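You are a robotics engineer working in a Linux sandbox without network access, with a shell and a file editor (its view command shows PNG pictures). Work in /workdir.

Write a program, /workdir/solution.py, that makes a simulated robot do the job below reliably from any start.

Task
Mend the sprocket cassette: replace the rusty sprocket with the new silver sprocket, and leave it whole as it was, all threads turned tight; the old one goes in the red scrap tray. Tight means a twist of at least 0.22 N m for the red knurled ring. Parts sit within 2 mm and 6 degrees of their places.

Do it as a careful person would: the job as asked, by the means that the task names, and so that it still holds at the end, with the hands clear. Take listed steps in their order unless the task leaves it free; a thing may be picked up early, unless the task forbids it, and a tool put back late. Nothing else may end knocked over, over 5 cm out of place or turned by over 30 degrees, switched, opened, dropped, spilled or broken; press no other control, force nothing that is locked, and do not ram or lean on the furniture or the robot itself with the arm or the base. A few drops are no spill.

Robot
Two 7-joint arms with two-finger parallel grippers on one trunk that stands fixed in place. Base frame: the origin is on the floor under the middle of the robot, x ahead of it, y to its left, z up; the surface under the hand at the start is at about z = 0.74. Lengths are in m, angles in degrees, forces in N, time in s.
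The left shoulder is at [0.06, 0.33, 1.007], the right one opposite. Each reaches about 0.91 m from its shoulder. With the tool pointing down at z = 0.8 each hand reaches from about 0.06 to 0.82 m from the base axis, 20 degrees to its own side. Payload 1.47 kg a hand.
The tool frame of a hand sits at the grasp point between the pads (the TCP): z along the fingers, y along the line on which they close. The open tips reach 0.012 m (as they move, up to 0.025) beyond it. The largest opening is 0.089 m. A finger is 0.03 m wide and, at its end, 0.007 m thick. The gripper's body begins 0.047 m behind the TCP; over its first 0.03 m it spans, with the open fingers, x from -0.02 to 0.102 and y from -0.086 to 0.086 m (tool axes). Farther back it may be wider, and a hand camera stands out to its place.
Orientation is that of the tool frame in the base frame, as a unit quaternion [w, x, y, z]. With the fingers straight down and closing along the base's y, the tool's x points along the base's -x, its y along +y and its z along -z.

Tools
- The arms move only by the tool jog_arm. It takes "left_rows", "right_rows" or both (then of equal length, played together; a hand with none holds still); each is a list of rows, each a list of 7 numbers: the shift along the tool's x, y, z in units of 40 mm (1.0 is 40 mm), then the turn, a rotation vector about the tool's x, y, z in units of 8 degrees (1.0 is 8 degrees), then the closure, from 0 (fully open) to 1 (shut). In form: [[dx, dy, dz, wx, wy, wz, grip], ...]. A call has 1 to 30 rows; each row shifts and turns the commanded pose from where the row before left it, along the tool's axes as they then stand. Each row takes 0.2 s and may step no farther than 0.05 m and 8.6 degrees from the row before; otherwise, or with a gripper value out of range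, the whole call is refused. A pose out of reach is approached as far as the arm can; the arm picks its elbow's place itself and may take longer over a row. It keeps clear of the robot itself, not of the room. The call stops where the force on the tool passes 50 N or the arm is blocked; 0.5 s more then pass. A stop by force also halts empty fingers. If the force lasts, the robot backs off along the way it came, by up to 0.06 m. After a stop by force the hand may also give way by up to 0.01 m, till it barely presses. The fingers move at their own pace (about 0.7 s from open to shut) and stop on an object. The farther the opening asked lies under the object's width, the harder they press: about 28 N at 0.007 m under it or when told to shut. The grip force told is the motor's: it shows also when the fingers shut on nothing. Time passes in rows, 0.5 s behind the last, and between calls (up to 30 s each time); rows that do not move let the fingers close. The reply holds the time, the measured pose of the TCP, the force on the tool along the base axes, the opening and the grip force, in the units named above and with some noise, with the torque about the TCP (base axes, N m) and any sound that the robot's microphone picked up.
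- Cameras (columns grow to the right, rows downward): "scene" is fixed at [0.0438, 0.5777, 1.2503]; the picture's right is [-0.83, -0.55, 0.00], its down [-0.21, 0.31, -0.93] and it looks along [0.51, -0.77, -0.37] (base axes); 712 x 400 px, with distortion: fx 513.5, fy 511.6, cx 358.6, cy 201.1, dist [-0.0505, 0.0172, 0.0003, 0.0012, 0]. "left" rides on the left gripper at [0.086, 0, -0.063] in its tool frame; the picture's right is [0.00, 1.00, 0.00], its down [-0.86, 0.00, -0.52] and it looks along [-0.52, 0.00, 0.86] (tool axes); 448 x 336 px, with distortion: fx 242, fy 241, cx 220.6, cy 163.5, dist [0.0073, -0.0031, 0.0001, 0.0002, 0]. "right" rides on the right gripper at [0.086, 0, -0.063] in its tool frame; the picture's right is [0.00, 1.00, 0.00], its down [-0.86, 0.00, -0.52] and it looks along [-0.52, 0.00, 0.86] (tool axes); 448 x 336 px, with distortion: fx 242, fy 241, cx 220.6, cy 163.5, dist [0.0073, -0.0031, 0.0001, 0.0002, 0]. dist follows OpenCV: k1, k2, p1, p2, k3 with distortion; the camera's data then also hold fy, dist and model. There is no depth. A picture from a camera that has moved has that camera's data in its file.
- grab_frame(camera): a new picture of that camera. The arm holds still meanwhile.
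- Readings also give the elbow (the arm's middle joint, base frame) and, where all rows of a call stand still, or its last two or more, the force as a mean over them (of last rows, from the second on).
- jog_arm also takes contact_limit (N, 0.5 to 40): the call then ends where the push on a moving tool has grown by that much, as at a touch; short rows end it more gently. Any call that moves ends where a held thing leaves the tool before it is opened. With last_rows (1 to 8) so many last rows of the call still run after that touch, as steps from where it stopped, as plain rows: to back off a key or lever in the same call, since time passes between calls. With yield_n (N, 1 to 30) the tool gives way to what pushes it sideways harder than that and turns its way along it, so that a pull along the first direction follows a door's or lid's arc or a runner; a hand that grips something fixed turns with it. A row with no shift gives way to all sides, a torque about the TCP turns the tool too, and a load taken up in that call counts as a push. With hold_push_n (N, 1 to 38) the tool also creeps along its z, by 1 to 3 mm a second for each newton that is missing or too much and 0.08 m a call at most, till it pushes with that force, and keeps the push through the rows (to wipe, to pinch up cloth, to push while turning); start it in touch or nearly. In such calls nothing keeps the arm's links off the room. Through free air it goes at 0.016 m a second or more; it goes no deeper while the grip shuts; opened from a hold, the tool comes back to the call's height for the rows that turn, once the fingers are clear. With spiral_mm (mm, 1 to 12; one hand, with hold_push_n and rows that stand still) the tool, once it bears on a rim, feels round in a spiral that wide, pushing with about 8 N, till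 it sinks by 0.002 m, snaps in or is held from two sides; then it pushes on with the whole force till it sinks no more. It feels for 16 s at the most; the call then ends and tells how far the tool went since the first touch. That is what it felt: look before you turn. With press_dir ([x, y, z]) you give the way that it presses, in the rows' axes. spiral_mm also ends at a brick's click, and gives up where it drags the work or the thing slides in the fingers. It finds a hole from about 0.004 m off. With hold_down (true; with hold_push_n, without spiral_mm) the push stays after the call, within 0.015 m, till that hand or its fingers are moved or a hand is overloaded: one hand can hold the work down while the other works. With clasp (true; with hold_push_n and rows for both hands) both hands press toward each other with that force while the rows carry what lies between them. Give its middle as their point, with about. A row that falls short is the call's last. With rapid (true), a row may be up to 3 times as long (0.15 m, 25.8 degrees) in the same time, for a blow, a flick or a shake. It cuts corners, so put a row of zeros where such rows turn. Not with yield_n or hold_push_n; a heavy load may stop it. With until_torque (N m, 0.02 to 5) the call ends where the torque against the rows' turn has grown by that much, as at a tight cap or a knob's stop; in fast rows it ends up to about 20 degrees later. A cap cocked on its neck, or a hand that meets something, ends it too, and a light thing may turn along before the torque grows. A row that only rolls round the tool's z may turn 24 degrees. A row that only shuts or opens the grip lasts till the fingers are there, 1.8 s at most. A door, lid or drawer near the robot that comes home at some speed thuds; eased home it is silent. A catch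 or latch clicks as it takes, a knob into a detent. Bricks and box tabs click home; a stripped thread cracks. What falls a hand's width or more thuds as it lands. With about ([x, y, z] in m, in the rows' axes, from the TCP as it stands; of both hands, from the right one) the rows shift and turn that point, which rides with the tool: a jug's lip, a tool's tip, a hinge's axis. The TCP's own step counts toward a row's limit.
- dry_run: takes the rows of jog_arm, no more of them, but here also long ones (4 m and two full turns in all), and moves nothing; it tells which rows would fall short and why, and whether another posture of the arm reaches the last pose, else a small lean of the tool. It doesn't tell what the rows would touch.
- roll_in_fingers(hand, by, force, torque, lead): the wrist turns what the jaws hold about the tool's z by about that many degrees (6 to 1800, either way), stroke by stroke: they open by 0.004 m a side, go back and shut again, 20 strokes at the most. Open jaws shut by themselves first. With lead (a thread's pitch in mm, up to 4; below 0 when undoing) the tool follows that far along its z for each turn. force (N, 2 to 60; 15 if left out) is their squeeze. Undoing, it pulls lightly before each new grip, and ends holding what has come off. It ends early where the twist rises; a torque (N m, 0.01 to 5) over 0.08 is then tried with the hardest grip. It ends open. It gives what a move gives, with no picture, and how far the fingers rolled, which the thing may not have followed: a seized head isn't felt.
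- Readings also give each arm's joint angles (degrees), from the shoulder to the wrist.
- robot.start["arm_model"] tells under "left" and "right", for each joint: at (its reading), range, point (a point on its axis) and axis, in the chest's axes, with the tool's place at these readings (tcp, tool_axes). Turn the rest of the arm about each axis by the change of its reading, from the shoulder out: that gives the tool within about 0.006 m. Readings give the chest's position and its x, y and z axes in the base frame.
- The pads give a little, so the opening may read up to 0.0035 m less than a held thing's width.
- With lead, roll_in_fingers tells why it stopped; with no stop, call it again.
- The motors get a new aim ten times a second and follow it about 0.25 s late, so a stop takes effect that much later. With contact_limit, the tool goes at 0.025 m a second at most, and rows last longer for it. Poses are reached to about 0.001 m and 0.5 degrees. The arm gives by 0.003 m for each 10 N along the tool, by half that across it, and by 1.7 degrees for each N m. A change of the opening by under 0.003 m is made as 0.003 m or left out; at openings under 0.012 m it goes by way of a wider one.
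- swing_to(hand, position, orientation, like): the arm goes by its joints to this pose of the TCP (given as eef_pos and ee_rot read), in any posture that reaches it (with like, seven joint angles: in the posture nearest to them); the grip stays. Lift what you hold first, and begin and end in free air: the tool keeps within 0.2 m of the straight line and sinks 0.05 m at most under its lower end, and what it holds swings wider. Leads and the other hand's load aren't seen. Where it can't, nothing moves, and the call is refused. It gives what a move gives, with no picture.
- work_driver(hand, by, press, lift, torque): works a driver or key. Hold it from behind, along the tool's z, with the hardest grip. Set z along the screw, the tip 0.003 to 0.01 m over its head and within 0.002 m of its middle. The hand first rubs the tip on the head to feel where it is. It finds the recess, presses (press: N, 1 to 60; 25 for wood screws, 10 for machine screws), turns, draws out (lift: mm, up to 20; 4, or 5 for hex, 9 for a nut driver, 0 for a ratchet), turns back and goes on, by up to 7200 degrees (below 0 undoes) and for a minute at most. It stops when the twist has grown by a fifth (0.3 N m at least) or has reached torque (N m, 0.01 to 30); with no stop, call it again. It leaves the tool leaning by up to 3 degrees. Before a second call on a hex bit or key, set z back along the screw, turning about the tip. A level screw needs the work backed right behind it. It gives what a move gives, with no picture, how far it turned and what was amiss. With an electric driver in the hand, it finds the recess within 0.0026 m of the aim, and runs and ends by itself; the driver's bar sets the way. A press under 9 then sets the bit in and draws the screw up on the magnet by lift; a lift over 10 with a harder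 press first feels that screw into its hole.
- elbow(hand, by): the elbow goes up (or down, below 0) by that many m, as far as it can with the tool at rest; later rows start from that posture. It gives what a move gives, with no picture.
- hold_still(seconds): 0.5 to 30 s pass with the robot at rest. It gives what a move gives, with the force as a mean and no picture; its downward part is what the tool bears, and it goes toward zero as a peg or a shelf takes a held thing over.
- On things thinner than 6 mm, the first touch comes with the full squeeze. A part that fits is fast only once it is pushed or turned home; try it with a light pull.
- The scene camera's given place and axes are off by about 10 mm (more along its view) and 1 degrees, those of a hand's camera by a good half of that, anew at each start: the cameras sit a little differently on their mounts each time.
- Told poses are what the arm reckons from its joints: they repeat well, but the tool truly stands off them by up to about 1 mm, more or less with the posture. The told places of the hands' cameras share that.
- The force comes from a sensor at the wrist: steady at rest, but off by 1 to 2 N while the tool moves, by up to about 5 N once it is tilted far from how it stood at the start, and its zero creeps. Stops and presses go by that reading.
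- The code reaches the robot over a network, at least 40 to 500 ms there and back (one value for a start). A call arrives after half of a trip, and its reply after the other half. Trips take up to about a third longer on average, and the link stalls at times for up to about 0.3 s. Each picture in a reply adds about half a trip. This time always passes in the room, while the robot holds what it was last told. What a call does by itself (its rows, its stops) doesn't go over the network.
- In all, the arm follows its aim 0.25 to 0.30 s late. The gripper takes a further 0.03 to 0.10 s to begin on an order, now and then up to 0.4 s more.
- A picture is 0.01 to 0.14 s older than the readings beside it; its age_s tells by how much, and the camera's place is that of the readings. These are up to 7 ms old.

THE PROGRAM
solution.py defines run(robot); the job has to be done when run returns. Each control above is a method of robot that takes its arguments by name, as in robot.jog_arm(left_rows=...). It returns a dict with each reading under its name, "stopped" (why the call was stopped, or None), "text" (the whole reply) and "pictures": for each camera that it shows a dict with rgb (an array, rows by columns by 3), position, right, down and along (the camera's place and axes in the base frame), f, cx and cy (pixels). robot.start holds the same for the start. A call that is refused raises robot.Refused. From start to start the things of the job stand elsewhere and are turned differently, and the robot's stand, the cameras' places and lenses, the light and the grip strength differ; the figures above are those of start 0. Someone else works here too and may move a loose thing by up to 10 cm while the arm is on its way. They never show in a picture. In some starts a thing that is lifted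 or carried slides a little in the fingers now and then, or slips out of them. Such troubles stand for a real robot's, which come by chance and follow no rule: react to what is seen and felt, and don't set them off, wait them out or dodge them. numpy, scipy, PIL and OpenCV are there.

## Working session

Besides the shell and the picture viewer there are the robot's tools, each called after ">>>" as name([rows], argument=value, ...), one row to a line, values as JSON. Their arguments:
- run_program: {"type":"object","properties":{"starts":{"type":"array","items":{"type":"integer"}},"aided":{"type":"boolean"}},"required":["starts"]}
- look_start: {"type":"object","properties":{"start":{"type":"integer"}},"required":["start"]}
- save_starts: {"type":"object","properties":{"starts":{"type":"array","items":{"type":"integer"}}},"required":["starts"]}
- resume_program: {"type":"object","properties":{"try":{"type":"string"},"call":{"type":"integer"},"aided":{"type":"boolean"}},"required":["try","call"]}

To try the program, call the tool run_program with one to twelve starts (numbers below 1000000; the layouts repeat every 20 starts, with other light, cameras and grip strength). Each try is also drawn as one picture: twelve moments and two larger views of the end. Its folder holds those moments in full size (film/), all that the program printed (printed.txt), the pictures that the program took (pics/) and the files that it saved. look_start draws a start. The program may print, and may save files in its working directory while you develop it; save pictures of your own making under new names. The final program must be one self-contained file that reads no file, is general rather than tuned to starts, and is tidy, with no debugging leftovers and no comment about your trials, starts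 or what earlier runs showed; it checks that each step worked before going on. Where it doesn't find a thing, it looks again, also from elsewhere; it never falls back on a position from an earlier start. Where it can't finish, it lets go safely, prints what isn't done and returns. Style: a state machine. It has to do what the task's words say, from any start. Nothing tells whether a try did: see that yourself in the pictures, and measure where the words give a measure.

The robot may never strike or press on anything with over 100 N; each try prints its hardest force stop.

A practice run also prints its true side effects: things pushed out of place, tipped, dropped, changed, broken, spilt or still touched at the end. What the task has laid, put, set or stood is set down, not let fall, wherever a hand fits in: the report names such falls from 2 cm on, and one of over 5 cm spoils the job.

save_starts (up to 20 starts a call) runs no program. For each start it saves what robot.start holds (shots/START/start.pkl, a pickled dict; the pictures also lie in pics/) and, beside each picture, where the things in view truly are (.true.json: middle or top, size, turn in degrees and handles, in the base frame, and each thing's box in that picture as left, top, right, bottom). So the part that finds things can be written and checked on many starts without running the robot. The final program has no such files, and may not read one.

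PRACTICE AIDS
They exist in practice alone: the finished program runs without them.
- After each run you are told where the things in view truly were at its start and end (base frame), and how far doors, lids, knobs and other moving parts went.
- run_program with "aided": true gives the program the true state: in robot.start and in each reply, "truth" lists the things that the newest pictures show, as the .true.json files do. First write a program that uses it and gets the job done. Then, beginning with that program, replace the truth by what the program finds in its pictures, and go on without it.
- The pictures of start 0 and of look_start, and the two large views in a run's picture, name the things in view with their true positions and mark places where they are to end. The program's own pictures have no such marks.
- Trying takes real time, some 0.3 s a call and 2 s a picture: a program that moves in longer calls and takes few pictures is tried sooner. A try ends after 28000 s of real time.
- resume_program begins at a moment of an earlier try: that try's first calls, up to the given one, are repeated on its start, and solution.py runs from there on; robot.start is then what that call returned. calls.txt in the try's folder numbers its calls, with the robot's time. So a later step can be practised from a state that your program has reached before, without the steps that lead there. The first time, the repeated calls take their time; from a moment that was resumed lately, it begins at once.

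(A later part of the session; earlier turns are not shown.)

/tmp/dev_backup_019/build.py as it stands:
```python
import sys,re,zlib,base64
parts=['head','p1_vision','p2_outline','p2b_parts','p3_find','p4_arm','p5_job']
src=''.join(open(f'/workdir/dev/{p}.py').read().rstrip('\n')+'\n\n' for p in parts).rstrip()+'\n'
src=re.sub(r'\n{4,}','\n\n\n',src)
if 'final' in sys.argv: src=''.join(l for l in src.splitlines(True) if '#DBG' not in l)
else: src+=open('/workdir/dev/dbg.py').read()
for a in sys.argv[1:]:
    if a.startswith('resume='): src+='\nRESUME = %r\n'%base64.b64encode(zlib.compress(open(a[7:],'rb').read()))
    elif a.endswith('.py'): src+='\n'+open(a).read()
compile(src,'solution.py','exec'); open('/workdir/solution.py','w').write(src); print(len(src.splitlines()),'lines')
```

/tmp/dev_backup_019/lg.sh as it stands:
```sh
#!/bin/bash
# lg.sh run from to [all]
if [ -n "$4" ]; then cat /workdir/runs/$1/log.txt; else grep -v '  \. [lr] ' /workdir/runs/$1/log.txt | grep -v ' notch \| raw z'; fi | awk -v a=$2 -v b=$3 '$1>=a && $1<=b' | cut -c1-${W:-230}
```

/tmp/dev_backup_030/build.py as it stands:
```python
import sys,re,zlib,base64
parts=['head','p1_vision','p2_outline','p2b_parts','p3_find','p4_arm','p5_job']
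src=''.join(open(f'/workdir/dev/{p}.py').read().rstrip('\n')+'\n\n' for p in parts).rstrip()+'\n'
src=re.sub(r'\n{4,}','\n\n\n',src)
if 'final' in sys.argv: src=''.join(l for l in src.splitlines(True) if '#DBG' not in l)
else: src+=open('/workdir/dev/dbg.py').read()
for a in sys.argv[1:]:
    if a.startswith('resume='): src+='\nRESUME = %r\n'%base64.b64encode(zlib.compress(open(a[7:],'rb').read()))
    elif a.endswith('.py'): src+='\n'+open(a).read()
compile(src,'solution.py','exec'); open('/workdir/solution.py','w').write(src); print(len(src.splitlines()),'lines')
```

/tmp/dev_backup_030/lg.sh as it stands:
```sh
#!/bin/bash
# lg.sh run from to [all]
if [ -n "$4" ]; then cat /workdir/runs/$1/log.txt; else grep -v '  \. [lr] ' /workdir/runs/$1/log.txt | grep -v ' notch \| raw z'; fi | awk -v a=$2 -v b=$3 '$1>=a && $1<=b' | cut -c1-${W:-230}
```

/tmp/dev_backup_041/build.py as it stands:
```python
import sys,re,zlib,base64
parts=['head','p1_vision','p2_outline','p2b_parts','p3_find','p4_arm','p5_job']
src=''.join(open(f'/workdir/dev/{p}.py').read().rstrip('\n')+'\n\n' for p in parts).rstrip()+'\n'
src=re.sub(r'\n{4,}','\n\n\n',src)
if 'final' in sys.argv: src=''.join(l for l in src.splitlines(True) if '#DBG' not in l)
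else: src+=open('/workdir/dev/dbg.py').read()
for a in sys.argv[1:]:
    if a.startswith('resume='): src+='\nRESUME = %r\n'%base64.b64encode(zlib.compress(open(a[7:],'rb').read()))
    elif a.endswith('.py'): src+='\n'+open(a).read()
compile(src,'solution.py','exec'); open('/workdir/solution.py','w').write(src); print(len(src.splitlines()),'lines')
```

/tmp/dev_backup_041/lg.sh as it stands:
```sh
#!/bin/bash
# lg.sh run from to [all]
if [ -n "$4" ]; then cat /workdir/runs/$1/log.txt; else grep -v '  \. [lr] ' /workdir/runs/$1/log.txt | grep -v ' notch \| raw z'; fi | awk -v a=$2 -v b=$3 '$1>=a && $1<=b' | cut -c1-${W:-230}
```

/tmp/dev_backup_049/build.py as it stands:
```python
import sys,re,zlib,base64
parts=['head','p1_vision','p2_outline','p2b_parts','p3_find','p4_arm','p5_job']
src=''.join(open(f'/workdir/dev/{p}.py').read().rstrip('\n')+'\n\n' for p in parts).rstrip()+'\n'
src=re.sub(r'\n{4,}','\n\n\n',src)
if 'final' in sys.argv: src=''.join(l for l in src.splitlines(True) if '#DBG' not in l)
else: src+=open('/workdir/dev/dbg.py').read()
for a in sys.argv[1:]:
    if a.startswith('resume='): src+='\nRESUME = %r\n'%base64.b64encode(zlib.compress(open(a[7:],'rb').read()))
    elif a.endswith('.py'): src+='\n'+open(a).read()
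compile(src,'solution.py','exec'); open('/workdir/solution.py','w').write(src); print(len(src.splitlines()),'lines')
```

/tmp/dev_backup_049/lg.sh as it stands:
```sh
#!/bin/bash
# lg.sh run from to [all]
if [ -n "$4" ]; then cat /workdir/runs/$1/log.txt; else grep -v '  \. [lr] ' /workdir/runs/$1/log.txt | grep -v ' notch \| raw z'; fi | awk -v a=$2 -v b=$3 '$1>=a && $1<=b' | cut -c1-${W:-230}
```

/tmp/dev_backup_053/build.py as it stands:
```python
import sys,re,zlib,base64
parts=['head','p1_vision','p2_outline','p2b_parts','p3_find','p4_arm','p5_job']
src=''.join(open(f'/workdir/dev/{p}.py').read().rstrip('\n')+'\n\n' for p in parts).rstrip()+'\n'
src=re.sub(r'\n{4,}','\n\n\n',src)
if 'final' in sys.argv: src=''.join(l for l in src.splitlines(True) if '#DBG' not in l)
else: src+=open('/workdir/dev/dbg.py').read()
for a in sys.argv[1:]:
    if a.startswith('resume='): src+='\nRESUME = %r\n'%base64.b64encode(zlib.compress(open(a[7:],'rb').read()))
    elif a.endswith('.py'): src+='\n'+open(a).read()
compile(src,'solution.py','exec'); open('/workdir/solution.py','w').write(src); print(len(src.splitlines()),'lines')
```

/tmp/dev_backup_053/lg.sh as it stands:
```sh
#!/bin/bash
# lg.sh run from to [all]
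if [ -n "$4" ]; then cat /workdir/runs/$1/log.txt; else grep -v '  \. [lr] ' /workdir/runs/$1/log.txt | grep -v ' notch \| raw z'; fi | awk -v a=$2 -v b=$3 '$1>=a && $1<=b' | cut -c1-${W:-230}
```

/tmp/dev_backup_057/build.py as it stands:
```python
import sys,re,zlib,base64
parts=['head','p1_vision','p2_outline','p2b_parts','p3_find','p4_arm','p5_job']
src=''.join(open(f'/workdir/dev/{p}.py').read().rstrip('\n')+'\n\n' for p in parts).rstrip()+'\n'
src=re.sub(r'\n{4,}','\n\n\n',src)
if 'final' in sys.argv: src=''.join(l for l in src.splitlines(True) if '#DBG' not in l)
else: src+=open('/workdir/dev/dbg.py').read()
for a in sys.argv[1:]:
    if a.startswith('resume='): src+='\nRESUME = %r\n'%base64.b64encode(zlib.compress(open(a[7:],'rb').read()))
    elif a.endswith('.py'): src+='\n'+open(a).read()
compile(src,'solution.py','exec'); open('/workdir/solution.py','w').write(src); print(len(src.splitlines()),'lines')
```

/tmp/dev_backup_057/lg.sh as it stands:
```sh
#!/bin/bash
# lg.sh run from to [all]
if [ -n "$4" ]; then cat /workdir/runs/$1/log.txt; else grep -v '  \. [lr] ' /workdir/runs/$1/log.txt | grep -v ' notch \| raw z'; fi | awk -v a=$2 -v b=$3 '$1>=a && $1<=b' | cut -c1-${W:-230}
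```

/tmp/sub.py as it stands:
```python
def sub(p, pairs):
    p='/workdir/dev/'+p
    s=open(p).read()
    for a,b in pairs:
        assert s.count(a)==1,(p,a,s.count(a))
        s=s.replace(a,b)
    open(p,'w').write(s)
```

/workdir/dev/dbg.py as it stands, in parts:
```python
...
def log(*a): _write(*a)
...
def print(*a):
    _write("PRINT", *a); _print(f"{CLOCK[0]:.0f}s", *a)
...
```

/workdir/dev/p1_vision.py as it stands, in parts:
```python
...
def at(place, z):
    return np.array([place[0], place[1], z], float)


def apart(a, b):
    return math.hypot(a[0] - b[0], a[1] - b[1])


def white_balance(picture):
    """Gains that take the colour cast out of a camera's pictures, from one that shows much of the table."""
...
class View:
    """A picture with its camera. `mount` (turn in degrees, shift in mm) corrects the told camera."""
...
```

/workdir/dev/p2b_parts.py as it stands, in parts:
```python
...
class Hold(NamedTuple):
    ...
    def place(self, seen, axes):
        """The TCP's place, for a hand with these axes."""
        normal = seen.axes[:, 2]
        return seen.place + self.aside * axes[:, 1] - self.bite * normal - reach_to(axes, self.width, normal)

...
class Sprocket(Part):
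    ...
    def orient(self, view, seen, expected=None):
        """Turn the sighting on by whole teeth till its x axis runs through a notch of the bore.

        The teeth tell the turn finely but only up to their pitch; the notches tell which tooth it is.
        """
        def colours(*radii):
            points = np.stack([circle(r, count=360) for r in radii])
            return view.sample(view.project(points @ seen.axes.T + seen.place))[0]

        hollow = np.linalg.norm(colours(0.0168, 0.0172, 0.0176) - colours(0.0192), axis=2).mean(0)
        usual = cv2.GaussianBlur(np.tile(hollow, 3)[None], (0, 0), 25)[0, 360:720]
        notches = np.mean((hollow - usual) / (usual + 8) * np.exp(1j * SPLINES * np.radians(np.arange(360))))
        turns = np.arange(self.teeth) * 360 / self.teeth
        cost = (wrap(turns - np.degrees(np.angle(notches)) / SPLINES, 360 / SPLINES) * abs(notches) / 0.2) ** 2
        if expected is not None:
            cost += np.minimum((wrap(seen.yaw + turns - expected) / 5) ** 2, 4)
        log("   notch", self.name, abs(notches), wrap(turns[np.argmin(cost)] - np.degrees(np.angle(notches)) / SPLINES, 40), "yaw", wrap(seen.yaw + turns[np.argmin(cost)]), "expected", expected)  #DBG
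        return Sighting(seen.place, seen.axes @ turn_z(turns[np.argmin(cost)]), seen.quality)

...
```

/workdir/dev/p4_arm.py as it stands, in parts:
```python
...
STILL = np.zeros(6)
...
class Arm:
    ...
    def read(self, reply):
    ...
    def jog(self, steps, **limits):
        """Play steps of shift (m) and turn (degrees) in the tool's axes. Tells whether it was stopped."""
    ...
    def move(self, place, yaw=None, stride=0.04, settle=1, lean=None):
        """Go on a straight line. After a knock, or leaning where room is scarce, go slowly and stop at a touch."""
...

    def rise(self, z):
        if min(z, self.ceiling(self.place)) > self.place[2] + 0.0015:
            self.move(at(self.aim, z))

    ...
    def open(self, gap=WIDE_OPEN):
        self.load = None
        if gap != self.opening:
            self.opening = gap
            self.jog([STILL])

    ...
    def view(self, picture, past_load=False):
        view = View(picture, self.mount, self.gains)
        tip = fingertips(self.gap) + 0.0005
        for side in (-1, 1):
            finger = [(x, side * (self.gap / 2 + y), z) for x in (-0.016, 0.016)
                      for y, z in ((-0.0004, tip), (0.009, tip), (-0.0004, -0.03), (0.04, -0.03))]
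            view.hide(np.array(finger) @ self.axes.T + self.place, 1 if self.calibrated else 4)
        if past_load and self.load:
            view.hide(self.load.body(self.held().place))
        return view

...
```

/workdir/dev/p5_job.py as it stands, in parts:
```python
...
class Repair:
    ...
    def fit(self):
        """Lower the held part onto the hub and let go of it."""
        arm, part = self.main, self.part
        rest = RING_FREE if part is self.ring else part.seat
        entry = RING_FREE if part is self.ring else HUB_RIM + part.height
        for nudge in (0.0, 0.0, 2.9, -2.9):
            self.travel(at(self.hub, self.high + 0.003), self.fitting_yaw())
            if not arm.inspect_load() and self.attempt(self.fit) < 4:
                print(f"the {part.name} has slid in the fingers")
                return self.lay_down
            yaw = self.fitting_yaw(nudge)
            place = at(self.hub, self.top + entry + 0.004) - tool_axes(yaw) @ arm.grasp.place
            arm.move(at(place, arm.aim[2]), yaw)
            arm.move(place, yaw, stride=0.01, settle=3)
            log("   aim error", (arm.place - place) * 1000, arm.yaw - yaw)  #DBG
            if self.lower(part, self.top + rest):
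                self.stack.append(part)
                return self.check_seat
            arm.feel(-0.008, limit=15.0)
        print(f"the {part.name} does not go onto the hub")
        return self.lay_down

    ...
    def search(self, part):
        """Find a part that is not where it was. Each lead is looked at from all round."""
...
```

>>> run_program(starts=[161,162,163,164,165,166,167,168,169,170,171,172])

```text
start 161: the program ran to its end; ended at 621 s after 339 calls; force stops 0; side effects: none; picture: runs/059_start161/film.png
truly, at the start (base frame, m): new silver sprocket middle [0.611, 0.237, 0.766], turned -91.0 degrees; gold sprocket middle [0.68, 0.08, 0.879], turned -90.0 degrees; black sprocket middle [0.68, 0.08, 0.884], turned -90.0 degrees; red knurled ring middle [0.68, 0.08, 0.888], turned -90.0 degrees; rusty sprocket middle [0.68, 0.08, 0.874], turned -90.0 degrees; scrap tray top [0.572, -0.088, 0.744], turned -89.0 degrees; red scrap tray middle [0.572, -0.088, 0.752], turned -89.0 degrees
truly, at the end (base frame, m): new silver sprocket middle [0.68, 0.08, 0.874], turned -90.0 degrees; gold sprocket middle [0.68, 0.08, 0.879], turned -90.0 degrees; black sprocket middle [0.68, 0.08, 0.884], turned -90.0 degrees; red knurled ring middle [0.68, 0.08, 0.888], turned -161.0 degrees; rusty sprocket middle [0.571, -0.088, 0.746], turned -138.0 degrees; scrap tray top [0.572, -0.088, 0.744], turned -89.0 degrees
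621s The cassette is mended and the rusty sprocket lies in the scrap tray.

start 162: the program ran to its end; ended at 559 s after 366 calls; force stops 0; side effects: none; picture: runs/059_start162/film.png
truly, at the start (base frame, m): new silver sprocket middle [0.544, 0.233, 0.766], turned -99.0 degrees; gold sprocket middle [0.58, 0.08, 0.879], turned -90.0 degrees; black sprocket middle [0.58, 0.08, 0.884], turned -90.0 degrees; red knurled ring middle [0.58, 0.08, 0.888], turned -90.0 degrees; rusty sprocket middle [0.58, 0.08, 0.874], turned -90.0 degrees; scrap tray top [0.56, -0.144, 0.744], turned -99.0 degrees; sprocket board middle [0.593, 0.302, 0.754], turned -99.0 degrees; red scrap tray middle [0.56, -0.144, 0.752], turned -99.0 degrees; red peg cap middle [0.555, 0.468, 0.763], turned -90.0 degrees; brass striker ring middle [0.601, 0.468, 0.763], turned -90.0 degrees; red peg cap middle [0.555, 0.52, 0.763], turned -90.0 degrees
truly, at the end (base frame, m): new silver sprocket middle [0.58, 0.08, 0.874], turned -90.0 degrees; gold sprocket middle [0.58, 0.08, 0.879], turned -90.0 degrees; black sprocket middle [0.58, 0.08, 0.884], turned -90.0 degrees; red knurled ring middle [0.58, 0.08, 0.888], turned -19.0 degrees; rusty sprocket middle [0.559, -0.143, 0.746], turned -140.0 degrees; scrap tray top [0.56, -0.144, 0.744], turned -99.0 degrees
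317s the gold sprocket has slid in the fingers
559s The cassette is mended and the rusty sprocket lies in the scrap tray.

start 163: the program ran to its end; ended at 552 s after 353 calls; force stops 0; side effects: none; picture: runs/059_start163/film.png
truly, at the start (base frame, m): new silver sprocket middle [0.365, 0.118, 0.766], turned -98.0 degrees; gold sprocket middle [0.48, -0.02, 0.879], turned -90.0 degrees; black sprocket middle [0.48, -0.02, 0.884], turned -90.0 degrees; red knurled ring middle [0.48, -0.02, 0.888], turned -90.0 degrees; rusty sprocket middle [0.48, -0.02, 0.874], turned -90.0 degrees; scrap tray top [0.437, -0.208, 0.744], turned -79.0 degrees; sprocket board middle [0.413, 0.188, 0.754], turned -98.0 degrees; red scrap tray middle [0.437, -0.208, 0.752], turned -79.0 degrees; red peg cap middle [0.455, 0.368, 0.763], turned -90.0 degrees; brass striker ring middle [0.501, 0.368, 0.763], turned -90.0 degrees; red peg cap middle [0.455, 0.42, 0.763], turned -90.0 degrees; cassette leaflet middle [0.711, -0.142, 0.873], turned -76.0 degrees; brass striker ring middle [0.501, 0.42, 0.763], turned -90.0 degrees; dome board middle [0.517, 0.394, 0.752], turned -90.0 degrees
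truly, at the end (base frame, m): new silver sprocket middle [0.48, -0.02, 0.874], turned -90.0 degrees; gold sprocket middle [0.48, -0.02, 0.879], turned -90.0 degrees; black sprocket middle [0.48, -0.02, 0.884], turned -90.0 degrees; red knurled ring middle [0.48, -0.02, 0.888], turned 176.0 degrees; rusty sprocket middle [0.437, -0.208, 0.746], turned -79.0 degrees; scrap tray top [0.437, -0.208, 0.744], turned -79.0 degrees; red peg cap middle [0.455, 0.42, 0.763], turned -90.0 degrees; red peg cap middle [0.455, 0.368, 0.763], turned -90.0 degrees; brass striker ring middle [0.501, 0.42, 0.763], turned -90.0 degrees; brass striker ring middle [0.501, 0.368, 0.763], turned -90.0 degrees; dome board middle [0.517, 0.394, 0.752], turned -90.0 degrees; sprocket board middle [0.413, 0.188, 0.754], turned -98.0 degrees; red scrap tray middle [0.437, -0.208, 0.752], turned -79.0 degrees; bell dome middle [0.565, 0.394, 0.765], turned -90.0 degrees
517s the ring is not tight yet
552s The cassette is mended and the rusty sprocket lies in the scrap tray.

start 164: the program ran to its end; ended at 838 s after 436 calls; force stops 0; side effects: none; picture: runs/059_start164/film.png
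truly, at the start (base frame, m): new silver sprocket middle [0.463, 0.23, 0.766], turned -102.0 degrees; gold sprocket middle [0.48, 0.08, 0.879], turned -90.0 degrees; black sprocket middle [0.48, 0.08, 0.884], turned -90.0 degrees; red knurled ring middle [0.48, 0.08, 0.888], turned -90.0 degrees; rusty sprocket middle [0.48, 0.08, 0.874], turned -90.0 degrees; scrap tray top [0.373, -0.001, 0.744], turned -56.0 degrees; sprocket board middle [0.516, 0.297, 0.754], turned -102.0 degrees; red peg cap middle [0.455, 0.468, 0.763], turned -90.0 degrees; brass striker ring middle [0.501, 0.468, 0.763], turned -90.0 degrees; red peg cap middle [0.455, 0.52, 0.763], turned -90.0 degrees; brass striker ring middle [0.501, 0.52, 0.763], turned -90.0 degrees; dome board middle [0.517, 0.494, 0.752], turned -90.0 degrees; bell dome middle [0.565, 0.494, 0.765], turned -90.0 degrees; red scrap tray middle [0.373, -0.001, 0.752], turned -56.0 degrees
truly, at the end (base frame, m): new silver sprocket middle [0.48, 0.08, 0.874], turned -90.0 degrees; gold sprocket middle [0.48, 0.08, 0.879], turned -90.0 degrees; black sprocket middle [0.48, 0.08, 0.884], turned -90.0 degrees; red knurled ring middle [0.48, 0.08, 0.888], turned -174.0 degrees; rusty sprocket middle [0.374, 0.0, 0.746], turned -91.0 degrees; scrap tray top [0.373, -0.001, 0.744], turned -56.0 degrees; sprocket board middle [0.516, 0.297, 0.754], turned -102.0 degrees; dome board middle [0.517, 0.494, 0.752], turned -90.0 degrees
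411s the gold sprocket is not where it was seen
418s the gold sprocket is not where it was
615s the red ring does not lie on its seat
838s The cassette is mended and the rusty sprocket lies in the scrap tray.

start 165: the program ran to its end; ended at 514 s after 340 calls; force stops 0; side effects: none; picture: runs/059_start165/film.png
truly, at the start (base frame, m): new silver sprocket middle [0.499, 0.057, 0.766], turned -92.0 degrees; gold sprocket middle [0.53, -0.07, 0.879], turned -90.0 degrees; black sprocket middle [0.53, -0.07, 0.884], turned -90.0 degrees; red knurled ring middle [0.53, -0.07, 0.888], turned -90.0 degrees; rusty sprocket middle [0.53, -0.07, 0.874], turned -90.0 degrees; scrap tray top [0.485, -0.285, 0.744], turned -122.0 degrees; red scrap tray middle [0.485, -0.285, 0.752], turned -122.0 degrees; sprocket board middle [0.54, 0.131, 0.754], turned -92.0 degrees
truly, at the end (base frame, m): new silver sprocket middle [0.53, -0.07, 0.874], turned -90.0 degrees; gold sprocket middle [0.53, -0.07, 0.879], turned -90.0 degrees; black sprocket middle [0.53, -0.07, 0.884], turned -90.0 degrees; red knurled ring middle [0.53, -0.07, 0.888], turned 165.0 degrees; rusty sprocket middle [0.484, -0.286, 0.746], turned -75.0 degrees; scrap tray top [0.485, -0.285, 0.744], turned -122.0 degrees; red peg cap middle [0.505, 0.37, 0.763], turned -90.0 degrees; red peg cap middle [0.505, 0.318, 0.763], turned -90.0 degrees; red scrap tray middle [0.485, -0.285, 0.752], turned -122.0 degrees; brass striker ring middle [0.551, 0.37, 0.763], turned -90.0 degrees; brass striker ring middle [0.551, 0.318, 0.763], turned -90.0 degrees
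514s The cassette is mended and the rusty sprocket lies in the scrap tray.

start 166: the program ran to its end; ended at 509 s after 337 calls; force stops 0; side effects: none; picture: runs/059_start166/film.png
truly, at the start (base frame, m): new silver sprocket middle [0.472, 0.051, 0.766], turned -60.0 degrees; gold sprocket middle [0.53, -0.07, 0.879], turned -90.0 degrees; black sprocket middle [0.53, -0.07, 0.884], turned -90.0 degrees; red knurled ring middle [0.53, -0.07, 0.888], turned -90.0 degrees; rusty sprocket middle [0.53, -0.07, 0.874], turned -90.0 degrees; scrap tray top [0.537, -0.231, 0.744], turned -100.0 degrees; sprocket board middle [0.466, 0.136, 0.754], turned -60.0 degrees
truly, at the end (base frame, m): new silver sprocket middle [0.53, -0.07, 0.874], turned -90.0 degrees; gold sprocket middle [0.53, -0.07, 0.879], turned -90.0 degrees; black sprocket middle [0.53, -0.07, 0.884], turned -90.0 degrees; red knurled ring middle [0.53, -0.07, 0.888], turned 169.0 degrees; rusty sprocket middle [0.537, -0.231, 0.746], turned -78.0 degrees; scrap tray top [0.537, -0.231, 0.744], turned -100.0 degrees; red peg cap middle [0.505, 0.37, 0.763], turned -90.0 degrees; red peg cap middle [0.505, 0.318, 0.763], turned -90.0 degrees; brass striker ring middle [0.551, 0.37, 0.763], turned -90.0 degrees; brass striker ring middle [0.551, 0.318, 0.763], turned -90.0 degrees
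509s The cassette is mended and the rusty sprocket lies in the scrap tray.

start 167: the program ran to its end; ended at 689 s after 370 calls; force stops 0; side effects: none; picture: runs/059_start167/film.png
truly, at the start (base frame, m): new silver sprocket middle [0.579, 0.105, 0.766], turned -103.0 degrees; gold sprocket middle [0.58, -0.02, 0.879], turned -90.0 degrees; black sprocket middle [0.58, -0.02, 0.884], turned -90.0 degrees; red knurled ring middle [0.58, -0.02, 0.888], turned -90.0 degrees; rusty sprocket middle [0.58, -0.02, 0.874], turned -90.0 degrees; scrap tray top [0.537, -0.17, 0.744], turned -106.0 degrees
truly, at the end (base frame, m): new silver sprocket middle [0.58, -0.02, 0.874], turned -90.0 degrees; gold sprocket middle [0.58, -0.02, 0.879], turned -90.0 degrees; black sprocket middle [0.58, -0.02, 0.884], turned -90.0 degrees; red knurled ring middle [0.58, -0.02, 0.888], turned 166.0 degrees; rusty sprocket middle [0.539, -0.169, 0.746], turned -117.0 degrees; scrap tray top [0.537, -0.17, 0.744], turned -106.0 degrees; red peg cap middle [0.555, 0.42, 0.763], turned -90.0 degrees; red peg cap middle [0.555, 0.368, 0.763], turned -90.0 degrees
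327s the silver sprocket slipped out of the fingers
689s The cassette is mended and the rusty sprocket lies in the scrap tray.

start 168: the program ran to its end; ended at 796 s after 504 calls; force stops 0; side effects: none; picture: runs/059_start168/film.png
truly, at the start (base frame, m): new silver sprocket middle [0.55, 0.197, 0.766], turned -65.0 degrees; gold sprocket middle [0.63, 0.08, 0.879], turned -90.0 degrees; black sprocket middle [0.63, 0.08, 0.884], turned -90.0 degrees; red knurled ring middle [0.63, 0.08, 0.888], turned -90.0 degrees; rusty sprocket middle [0.63, 0.08, 0.874], turned -90.0 degrees; scrap tray top [0.513, -0.038, 0.744], turned -58.0 degrees; red scrap tray middle [0.513, -0.038, 0.752], turned -58.0 degrees
truly, at the end (base frame, m): new silver sprocket middle [0.63, 0.08, 0.874], turned -90.0 degrees; gold sprocket middle [0.63, 0.08, 0.879], turned -90.0 degrees; black sprocket middle [0.63, 0.08, 0.884], turned -90.0 degrees; red knurled ring middle [0.63, 0.08, 0.888], turned 176.0 degrees; rusty sprocket middle [0.513, -0.039, 0.746], turned -106.0 degrees; scrap tray top [0.513, -0.038, 0.744], turned -58.0 degrees
328s the gold sprocket slipped out of the fingers
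443s the gold sprocket slipped out of the fingers
796s The cassette is mended and the rusty sprocket lies in the scrap tray.

start 169: the program ran to its end; ended at 580 s after 342 calls; force stops 0; side effects: none; picture: runs/059_start169/film.png
truly, at the start (base frame, m): new silver sprocket middle [0.571, 0.212, 0.766], turned -90.0 degrees; gold sprocket middle [0.58, 0.08, 0.879], turned -90.0 degrees; black sprocket middle [0.58, 0.08, 0.884], turned -90.0 degrees; red knurled ring middle [0.58, 0.08, 0.888], turned -90.0 degrees; rusty sprocket middle [0.58, 0.08, 0.874], turned -90.0 degrees; scrap tray top [0.553, -0.106, 0.744], turned -76.0 degrees; sprocket board middle [0.609, 0.288, 0.754], turned -90.0 degrees; red peg cap middle [0.555, 0.468, 0.763], turned -90.0 degrees
truly, at the end (base frame, m): new silver sprocket middle [0.58, 0.08, 0.874], turned -90.0 degrees; gold sprocket middle [0.58, 0.08, 0.879], turned -90.0 degrees; black sprocket middle [0.58, 0.08, 0.884], turned -90.0 degrees; red knurled ring middle [0.58, 0.08, 0.888], turned 160.0 degrees; rusty sprocket middle [0.554, -0.107, 0.746], turned -124.0 degrees; scrap tray top [0.553, -0.106, 0.744], turned -76.0 degrees
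580s The cassette is mended and the rusty sprocket lies in the scrap tray.

start 170: the program ran to its end; ended at 584 s after 389 calls; force stops 0; side effects: none; picture: runs/059_start170/film.png
truly, at the start (base frame, m): new silver sprocket middle [0.6, 0.127, 0.766], turned -100.0 degrees; gold sprocket middle [0.63, -0.02, 0.879], turned -90.0 degrees; black sprocket middle [0.63, -0.02, 0.884], turned -90.0 degrees; red knurled ring middle [0.63, -0.02, 0.888], turned -90.0 degrees; rusty sprocket middle [0.63, -0.02, 0.874], turned -90.0 degrees; scrap tray top [0.667, -0.208, 0.744], turned -80.0 degrees
truly, at the end (base frame, m): new silver sprocket middle [0.63, -0.02, 0.874], turned -90.0 degrees; gold sprocket middle [0.63, -0.02, 0.879], turned -90.0 degrees; black sprocket middle [0.63, -0.02, 0.884], turned -90.0 degrees; red knurled ring middle [0.63, -0.02, 0.888], turned -63.0 degrees; rusty sprocket middle [0.667, -0.208, 0.746], turned -65.0 degrees; scrap tray top [0.667, -0.208, 0.744], turned -80.0 degrees
584s The cassette is mended and the rusty sprocket lies in the scrap tray.

start 171: the program ran to its end; ended at 597 s after 348 calls; force stops 0; side effects: none; picture: runs/059_start171/film.png
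truly, at the start (base frame, m): new silver sprocket middle [0.518, 0.092, 0.766], turned -127.0 degrees; gold sprocket middle [0.68, -0.02, 0.879], turned -90.0 degrees; black sprocket middle [0.68, -0.02, 0.884], turned -90.0 degrees; red knurled ring middle [0.68, -0.02, 0.888], turned -90.0 degrees; rusty sprocket middle [0.68, -0.02, 0.874], turned -90.0 degrees; scrap tray top [0.563, -0.119, 0.744], turned -85.0 degrees; red scrap tray middle [0.563, -0.119, 0.752], turned -85.0 degrees; sprocket board middle [0.594, 0.131, 0.754], turned -127.0 degrees
truly, at the end (base frame, m): new silver sprocket middle [0.68, -0.02, 0.874], turned -10.0 degrees; gold sprocket middle [0.68, -0.02, 0.879], turned -90.0 degrees; black sprocket middle [0.68, -0.02, 0.884], turned -90.0 degrees; red knurled ring middle [0.68, -0.02, 0.888], turned -163.0 degrees; rusty sprocket middle [0.562, -0.118, 0.746], turned -54.0 degrees; scrap tray top [0.563, -0.119, 0.744], turned -85.0 degrees
597s The cassette is mended and the rusty sprocket lies in the scrap tray.

start 172: the program ran to its end; ended at 864 s after 540 calls; force stops 0; side effects: none; picture: runs/059_start172/film.png
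truly, at the start (base frame, m): new silver sprocket middle [0.576, 0.108, 0.766], turned -75.0 degrees; gold sprocket middle [0.63, -0.02, 0.879], turned -90.0 degrees; black sprocket middle [0.63, -0.02, 0.884], turned -90.0 degrees; red knurled ring middle [0.63, -0.02, 0.888], turned -90.0 degrees; rusty sprocket middle [0.63, -0.02, 0.874], turned -90.0 degrees; scrap tray top [0.671, -0.222, 0.744], turned -78.0 degrees; sprocket board middle [0.593, 0.191, 0.754], turned -75.0 degrees
truly, at the end (base frame, m): new silver sprocket middle [0.63, -0.02, 0.874], turned -90.0 degrees; gold sprocket middle [0.63, -0.02, 0.879], turned -90.0 degrees; black sprocket middle [0.63, -0.02, 0.884], turned -90.0 degrees; red knurled ring middle [0.63, -0.02, 0.888], turned -7.0 degrees; rusty sprocket middle [0.67, -0.22, 0.746], turned -67.0 degrees; scrap tray top [0.671, -0.222, 0.744], turned -78.0 degrees
350s the gold sprocket has slid in the fingers
378s the gold sprocket slipped out of the fingers
422s the gold sprocket slipped out of the fingers
568s the red ring does not lie on its seat
632s the red ring lies askew on the hub
864s The cassette is mended and the rusty sprocket lies in the scrap tray.
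```

```bash
cd /workdir; F='PIC [0-9]* *$\|twisted\| spot \|leaning\|raw z\| take \| put '; W=165 dev/lg.sh 059_start164 575 616 all | grep -v "$F" | grep -v '  \. [lr] ' | tail -9; echo; W=165 dev/lg.sh 059_start172 540 690 | grep -v "$F" | grep -v STATE | head -22; echo; W=165 dev/lg.sh 059_start171 200 345 all | grep -v "$F" | grep -v '  \. [lr] ' | grep -i 'silver\|hub yaw' | head -14
```

```text
 592.4 STATE fit red ring #313
 597.4    in hand red ring offset [-0.4084 0.7098 15.90] deep 0.0537 moved [0.1572 0.7054 0.0579] 0.0165 tilt 0.5679 q 0.8092 at [0.4797 0.0809 0.9282]
 601.6    aim error [-0.6248 -0.5051 -0.028] 0.
 603.4    lowered red ring short 1.17
 604.9    lowered red ring short 1.17
 607.4    pressed 1.17
 607.4 STATE check_seat red ring #322
 613.5    touch red ring found-expected 1.52
 614.9 PRINT the red ring does not lie on its seat

 541.2    touch red ring found-expected 0.1009
 550.5    in hand red ring offset [-0.0052 0.0413 15.94] deep 0.0335 moved [0.2484 0.0242 0.034] 0.0042 tilt 0.3887 q 0.7875 at [0.5183 -0.1205 0.8437]
 554.8    in hand red ring offset [-0.4356 0.3047 15.83] deep 0.1434 moved [-0.1302 0.4872 0.1112] 0.0285 tilt 0.8156 q 0.7337 at [0.6293 -0.0205 0.9289]
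 558.3    aim error [-0.1182 -1.03 0.7435] -0.0766
 559.8    lowered red ring short 1.14
 561.2    lowered red ring short 0.6449
 566.8    touch red ring found-expected 1.32
 568.0 PRINT the red ring does not lie on its seat
 579.3    in hand red ring offset [-4.26 0.4893 15.58] deep 0.3679 moved [0.3911 4.24 0.3496] 0.0431 tilt 5.68 q 0.8479 at [0.5177 -0.1152 0.8503]
 594.3    seen red ring [519.77 -116.89 752.90] 0.0038 0. 0.981 yaw -299.59 -300.13 lean [0. 0.] room 0.0448 [0.0394 0.008 0. 0.]
 599.7    touch red ring found-expected 0.1503
 609.1    in hand red ring offset [-1.15 -0.2067 16.41] deep 0.0394 moved [-0.0487 0.3585 0.0395] -0.0076 tilt 0.2594 q 0.8151 at [0.5199 -0.1166 0.8433]
 613.1    in hand red ring offset [-1.00 0.0895 16.36] deep 0.0883 moved [-0.3245 -0.053 0.0481] 0.0269 tilt 1.07 q 0.707 at [0.6297 -0.0193 0.9275]
 616.6    aim error [-0.8513 -0.35 -0.0884] -0.
 618.0    lowered red ring short 1.11
 619.4    lowered red ring short 0.6118
 625.0    touch red ring found-expected 1.12
 628.9    seated red ring [[-2.11 -3.93 -0.3429] 8.52 0.7825]
 632.5    seated red ring [[-2.13 -4.20 0.1267] 9.18 0.8044]
 632.5 PRINT the red ring lies askew on the hub
 648.2    lead [0.6293 -0.02 0.7509] None
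 660.8    lead [0.63 -0.0197 0.8875] [[0.6279 -0.0241 0.9019] 8.78 0.8653]

 222.9    hub yaw 269.86
 260.3    hub yaw 269.86
 274.6 STATE fetch silver sprocket #164
 282.3    notch silver sprocket 0.3933 -0.1208 yaw -126.81 expected None
 282.3    seen silver sprocket [518.66 91.13 768.57] -126.81 0. 0.9718 yaw -0.2292 -46.81 lean [0. 0.] room 0.0946 [0.06 0.004 0. 0.]
 295.5    touch silver sprocket found-expected 0.5133
 304.4    notch silver sprocket 0.3771 -0.6462 yaw -126.76 expected -126.81
 304.4    in hand silver sprocket offset [-0.2137 -0.4137 17.11] deep 0.1119 moved [-0.3636 -0.5925 0.1109] 0.0521 tilt 1.29 q 0.9565 at [0.5178 0.0906 0.8586]
 304.4 STATE fit silver sprocket #182
 308.4    notch silver sprocket 0.2894 1.03 yaw -167.43 expected -90.19
 308.4    in hand silver sprocket offset [0.0786 -0.3715 16.97] deep 0.2469 moved [-0.2796 0.0925 0.1369] -77.24 tilt 1.00 q 0.8685 at [0.6809 -0.0221 0.9258]
 321.8    lowered silver sprocket short 11.40
 323.2    lowered silver sprocket short 11.40
 332.2 STATE check_seat silver sprocket #193
```

```bash
cd /workdir; cat > /tmp/s.py <<'EOF'
import glob,re,numpy as np
R=[];S=[];N=[]
for d in sorted(glob.glob('runs/0[2345]*_start*/log.txt')):
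    L=open(d).read().split('\n')
    for i,l in enumerate(L):
        m=re.search(r'notch (\w+) sprocket (\S+) (\S+) yaw (\S+) expected (\S+)',l)
        if m and m.group(5)!='None' and m.group(1) in('gold','silver'):
            N.append((float(m.group(2)),float(m.group(3)),(float(m.group(4))-float(m.group(5))+180)%360-180,d.split('/')[1],l[:7]))
        m=re.search(r'aim error \[(.*)\] (\S+)',l)
        if not m: continue
        e=np.array(m.group(1).split(),float); sh=[];t=None;name=None;p=0
        for k in L[i+1:i+30]:
            if 'aim error' in k: break
            if 'lowered' in k: sh.append(float(k.split()[-1])); name=k.split()[2]
            if 'pressed' in k: p=1
            if 'spiralled' in k: p=2
            if ' touch ' in k: t=float(k.split()[-1]); break
        if sh and t is not None: (R if name=='red' else S).append((np.hypot(*e[:2]),sh[0],sh[-1],t,p))
R=np.array(R);S=np.array(S)
print('ring',len(R))
for lo,hi in((0,.3),(.3,.5),(.5,.7),(.7,.9),(.9,3)):
    k=(R[:,0]>=lo)&(R[:,0]<hi); j=(S[:,0]>=lo)&(S[:,0]<hi); print(lo,hi,'ring n',k.sum(),'touch>0.8:',(R[k,3]>.8).sum(),'| sprocket n',j.sum(),'pressed',(S[j,4]>0).sum(),'spiral',(S[j,4]>1).sum())
print('ring short/touch',[(round(a,1),round(b,1)) for a,b in sorted(R[:,2:4].tolist(),key=lambda x:x[1])][::3]); print([(round(a,1),round(b,1)) for a,b in sorted(R[:,2:4].tolist(),key=lambda x:x[1])][-8:])
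same=np.array([n[:2] for n in N if abs(n[2])<10]); print('notch',len(N),'resid sd',same[:,1].std(),'pct',np.percentile(abs(same[:,1]),[50,90,99,100]))
print([(round(n[0],2),round(n[1],1),round(n[2]),n[3][:3]+n[3][9:]) for n in N if abs(n[2])>=10][-24:])
EOF
python3 /tmp/s.py
```

```text
ring 65
0 0.3 ring n 8 touch>0.8: 0 | sprocket n 40 pressed 6 spiral 3
0.3 0.5 ring n 24 touch>0.8: 0 | sprocket n 38 pressed 6 spiral 1
0.5 0.7 ring n 12 touch>0.8: 0 | sprocket n 40 pressed 1 spiral 0
0.7 0.9 ring n 11 touch>0.8: 1 | sprocket n 37 pressed 4 spiral 3
0.9 3 ring n 10 touch>0.8: 2 | sprocket n 62 pressed 13 spiral 9
ring short/touch [(-4.3, -6.4), (-4.4, -6.3), (-4.9, -6.2), (-3.9, -6.1), (-0.0, -0.3), (-0.1, -0.2), (0.1, -0.2), (0.6, -0.1), (0.1, -0.1), (0.2, -0.1), (0.0, -0.1), (-0.4, 0.0), (-0.1, 0.0), (0.6, 0.0), (-0.3, 0.0), (-0.0, 0.0), (0.2, 0.1), (0.8, 0.1), (0.3, 0.2), (0.1, 0.2), (-0.0, 0.3), (0.6, 1.3)]
[(0.1, 0.2), (0.4, 0.3), (0.1, 0.3), (-0.0, 0.3), (0.3, 0.4), (0.6, 1.1), (0.6, 1.3), (1.2, 1.5)]
notch 683 resid sd 0.880770656933451 pct [0.2033  0.78926 4.4756  8.48   ]
[(0.06, 1.5, -139, '05733'), (0.3, 0.1, -120, '058150'), (0.34, 0.4, -120, '058151'), (0.28, 0.7, -90, '058152'), (0.34, -0.3, -120, '058153'), (0.27, 0.5, 120, '058154'), (0.33, -0.8, -120, '058155'), (0.37, -0.1, -120, '058156'), (0.29, -0.0, -120, '058157'), (0.27, 0.0, 120, '058158'), (0.31, 0.3, 120, '058159'), (0.3, 0.7, -120, '058160'), (0.33, 1.1, -90, '058161'), (0.44, -0.1, 102, '058161'), (0.33, -0.3, -120, '059162'), (0.29, -0.8, -120, '059164'), (0.33, 0.7, -120, '059166'), (0.32, -0.6, -120, '059168'), (0.31, 0.4, -140, '059168'), (0.28, -0.1, -120, '059169'), (0.33, -0.4, -120, '059170'), (0.33, -0.7, 120, '059171'), (0.29, 1.0, -77, '059171'), (0.36, 0.4, -120, '059172')]
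```

```bash
cd /workdir; grep -l 'lowered red ring short -[345]' runs/*/log.txt | cut -d/ -f2 | tr '\n' ' '; cat > /tmp/e.py <<'EOF'
exec(open('/tmp/sub.py').read())
sub('p2b_parts.py',[("/ 5) ** 2, 4)","/ 5) ** 2, 9)")])
sub('p5_job.py',[("""            arm.move(place, yaw, stride=0.01, settle=3)
""","""            arm.move(place, yaw, stride=0.01, settle=3)
            log("   first error", (arm.place - place) * 1000, arm.yaw - yaw)  #DBG
            arm.centre(place)
""")])
sub('p4_arm.py',[("""    def rise(self, z):
""","""    def centre(self, place):
        \"\"\"Make up for the last millimetre by which the hand stands beside a place.\"\"\"
        for _ in range(3):
            if apart(self.place, place) > 0.0004:
                self.jog([np.r_[self.aim_axes.T @ at(0.8 * (place - self.place), 0.0), 0, 0, 0], STILL, STILL])

    def rise(self, z):
""")])
EOF
python3 /tmp/e.py; W=150 dev/lg.sh 059_start172 554 562 all | grep ' \. ' | sed 's/ J \[[^]]*\]//' | cut -c1-120; grep 'STATE fit' runs/059_start172/log.txt runs/059_start164/log.txt | grep ring
```

```text
021_start109  554.8       . r #346 7 [629.50 -21.00 944.70] -286.51 off [-0.5 -1.30 0.2] F [0.1 0. 0.2] T [0.01 0. 0.] gap 39.70 28.0
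 556.3       . r #348 2 [630.70 -21.10 945.10] -286.51 off [0.5 -0.9 0.6] F [0.1 0.1 0.2] T [-0.01 0.01 0.] gap 39.70 27
 558.3       . r #349 6 [630.10 -21.20 922.50] -286.51 off [-0.1 -1.00 0.7] F [0.2 0. 0.3] T [0. 0.01 0.] gap 39.70 28.3
 559.8       . r #350 5 [629.90 -20.80 918.90] -286.58 off [-0.3 -0.6 5.90] F [0.1 -0.1 1.00] T [-0.02 0.05 0.] gap 40.0
 561.2       . r #351 3 [629.70 -20.90 918.40] -286.51 off [-0.2 -0.1 4.60] F [0.2 0. 0.3] T [0. 0.01 0.] gap 40.00 28.5
runs/059_start172/log.txt: 550.5 STATE fit red ring #344
runs/059_start172/log.txt: 609.1 STATE fit red ring #383
runs/059_start172/log.txt: 712.9 STATE fit red ring #460
runs/059_start164/log.txt: 592.4 STATE fit red ring #313
runs/059_start164/log.txt: 673.2 STATE fit red ring #357
```

```bash
cd /workdir; grep -n 'grab_frame' runs/059_start172/calls.txt | awk '$2>549 && $2<556'; python3 dev/build.py resume=runs/059_start172/state_344.pkl
```

```text
344:344 550.8 s grab_frame
347:347 555.0 s grab_frame
1943 lines
```

>>> resume_program(try="059_start172", call=344)

```text
start 172: the program crashed; ended at 551 s after 0 calls; force stops 0; side effects: cassette ring is still touched; picture: runs/060_start172/film.png
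truly, at the start (base frame, m): new silver sprocket middle [0.576, 0.108, 0.766], turned -75.0 degrees; gold sprocket middle [0.63, -0.02, 0.879], turned -90.0 degrees; black sprocket middle [0.63, -0.02, 0.884], turned -90.0 degrees; red knurled ring middle [0.63, -0.02, 0.888], turned -90.0 degrees; rusty sprocket middle [0.63, -0.02, 0.874], turned -90.0 degrees; scrap tray top [0.671, -0.222, 0.744], turned -78.0 degrees; sprocket board middle [0.593, 0.191, 0.754], turned -75.0 degrees
truly, at the end (base frame, m): new silver sprocket middle [0.63, -0.02, 0.874], turned -90.0 degrees; gold sprocket middle [0.63, -0.02, 0.879], turned -90.0 degrees; black sprocket middle [0.63, -0.02, 0.884], turned -90.0 degrees; red knurled ring middle [0.518, -0.121, 0.837], turned -49.0 degrees; rusty sprocket middle [0.67, -0.22, 0.746], turned -67.0 degrees; scrap tray top [0.671, -0.222, 0.744], turned -78.0 degrees; red scrap tray middle [0.671, -0.222, 0.752], turned -78.0 degrees; sprocket board middle [0.593, 0.191, 0.754], turned -75.0 degrees; cassette leaflet middle [0.941, -0.058, 0.873], turned -78.0 degrees
Traceback (most recent call last):
  File "solution.py", line 1939, in run
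    job = make_job(robot)
  File "solution.py", line 1928, in make_job
    job = Repair(_Counting(robot)); job.first = "choose"
  File "solution.py", line 957, in __init__
    self.arms = [Arm(robot, "left"), Arm(robot, "right")]
                 ~~~^^^^^^^^^^^^^^^
  File "solution.py", line 706, in __init__
    self.gains = white_balance(robot.start["pictures"][side])
                               ~~~~~~~~~~~~~~~~~~~~~~~^^^^^^
KeyError: 'left'
```

```bash
cd /workdir; W=150 dev/lg.sh 060_start172 554 580 all | grep -v 'PIC\|raw z' | sed 's/ J \[[^]]*\]//' | cut -c1-125 | head -18
```

```text
cat: /workdir/runs/060_start172/log.txt: No such file or directory
```

```bash
cd /workdir; cat > /tmp/e.py <<'EOF'
exec(open('/tmp/sub.py').read())
sub('p4_arm.py',[("""        self.gains = white_balance(robot.start["pictures"][side])
""","""        self.gains = None           # its white balance
"""),
("""        view = View(picture, self.mount, self.gains)
""","""        if self.gains is None:
            self.gains = white_balance(picture)
        view = View(picture, self.mount, self.gains)
""")])
EOF
python3 /tmp/e.py; python3 dev/build.py resume=runs/059_start172/state_344.pkl
```

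```text
1945 lines
```

>>> resume_program(try="059_start172", call=344)

```text
start 172: the program ran to its end; ended at 706 s after 83 calls; force stops 0; side effects: none; picture: runs/061_start172/film.png
truly, at the start (base frame, m): new silver sprocket middle [0.576, 0.108, 0.766], turned -75.0 degrees; gold sprocket middle [0.63, -0.02, 0.879], turned -90.0 degrees; black sprocket middle [0.63, -0.02, 0.884], turned -90.0 degrees; red knurled ring middle [0.63, -0.02, 0.888], turned -90.0 degrees; rusty sprocket middle [0.63, -0.02, 0.874], turned -90.0 degrees; scrap tray top [0.671, -0.222, 0.744], turned -78.0 degrees; sprocket board middle [0.593, 0.191, 0.754], turned -75.0 degrees
truly, at the end (base frame, m): new silver sprocket middle [0.63, -0.02, 0.874], turned -90.0 degrees; gold sprocket middle [0.63, -0.02, 0.879], turned -90.0 degrees; black sprocket middle [0.63, -0.02, 0.884], turned -90.0 degrees; red knurled ring middle [0.63, -0.02, 0.888], turned -36.0 degrees; rusty sprocket middle [0.67, -0.22, 0.746], turned -67.0 degrees; scrap tray top [0.671, -0.222, 0.744], turned -78.0 degrees
706s The cassette is mended and the rusty sprocket lies in the scrap tray.
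```

```bash
cd /workdir; W=150 dev/lg.sh 061_start172 554 580 all | grep -v 'PIC\|raw z' | sed 's/ J \[[^]]*\]//' | cut -c1-110 | head -14
```

```text
 554.6       . r #346 7 [629.30 -20.60 944.80] -286.51 off [-0.7 -0.9 0.3] F [0.2 -0.2 0.2] T [0.02 0.02 -0.01
 554.6    in hand red ring offset [-0.1204 0.1349 15.82] deep 0.1533 moved [-0.0571 0.1364 0.1206] 0.0056 tilt
 556.2       . r #348 2 [630.30 -21.20 945.00] -286.51 off [0.2 -1.40 0.5] F [0.4 -0.2 0.1] T [0.03 0.05 -0.01
 558.1       . r #349 6 [630.30 -20.70 921.90] -286.51 off [0.2 -0.9 0.2] F [0.2 -0.1 0.3] T [0.02 0.03 0.] ga
 558.1    first error [0.1555 -0.8846 0.1535] -0.0766
 559.5       . r #350 3 [629.30 -20.60 922.20] -286.51 off [-0.7 -1.50 0.5] F [0.3 -0.2 0.2] T [0.03 0.03 0.] 
 560.8       . r #351 3 [630.70 -19.80 922.00] -286.51 off [0. -1.30 0.3] F [0.3 0. 0.4] T [0.01 0.03 -0.01] g
 562.2       . r #352 3 [630.70 -19.80 922.00] -286.51 off [0.4 -1.30 0.3] F [0.4 -0.1 0.3] T [0.01 0.05 -0.01
 562.2    aim error [0.5555 0.0154 0.2535] -0.0766
 563.8       . r #353 5 [630.10 -19.20 917.70] -286.51 off [-0.2 -0.7 4.20] F [0.4 0.2 0.5] T [0.01 0.06 0.01]
 563.8    lowered red ring short -0.0455
 563.8 STATE check_seat red ring #353
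 565.0       . r #354 1 [630.10 -19.20 917.70] -286.51 off [0. 0. 0.] F [0.4 0.1 0.4] T [-0.01 0.04 -0.01] gap
 566.1       . r #355 2 [630.60 -19.50 933.40] -286.51 off [0.5 -0.3 0.6] F [0.4 0.1 0.3] T [-0.01 0.04 -0.01]
```

```bash
cd /workdir && python3 dev/build.py final && wc -l solution.py && awk 'length>120' solution.py | head; grep -n 'log(\|DBG\|FORCE' solution.py | head; python3 -m pyflakes solution.py 2>&1 | head
```

```text
1826 lines
1826 solution.py
90:    r, g, b = np.log(rgb + 4).T
195:    r, g, b = np.moveaxis(np.log(np.maximum(rgb, 0) + 15), -1, 0)
312:    return np.exp(-0.5 * (hue ** 2 + (np.log(np.maximum(total, 1) / wanted) / 0.35) ** 2))
615:    r, g, b = np.moveaxis(np.log(np.maximum(rgb, 1)), -1, 0)
python3.13: No module named pyflakes
```

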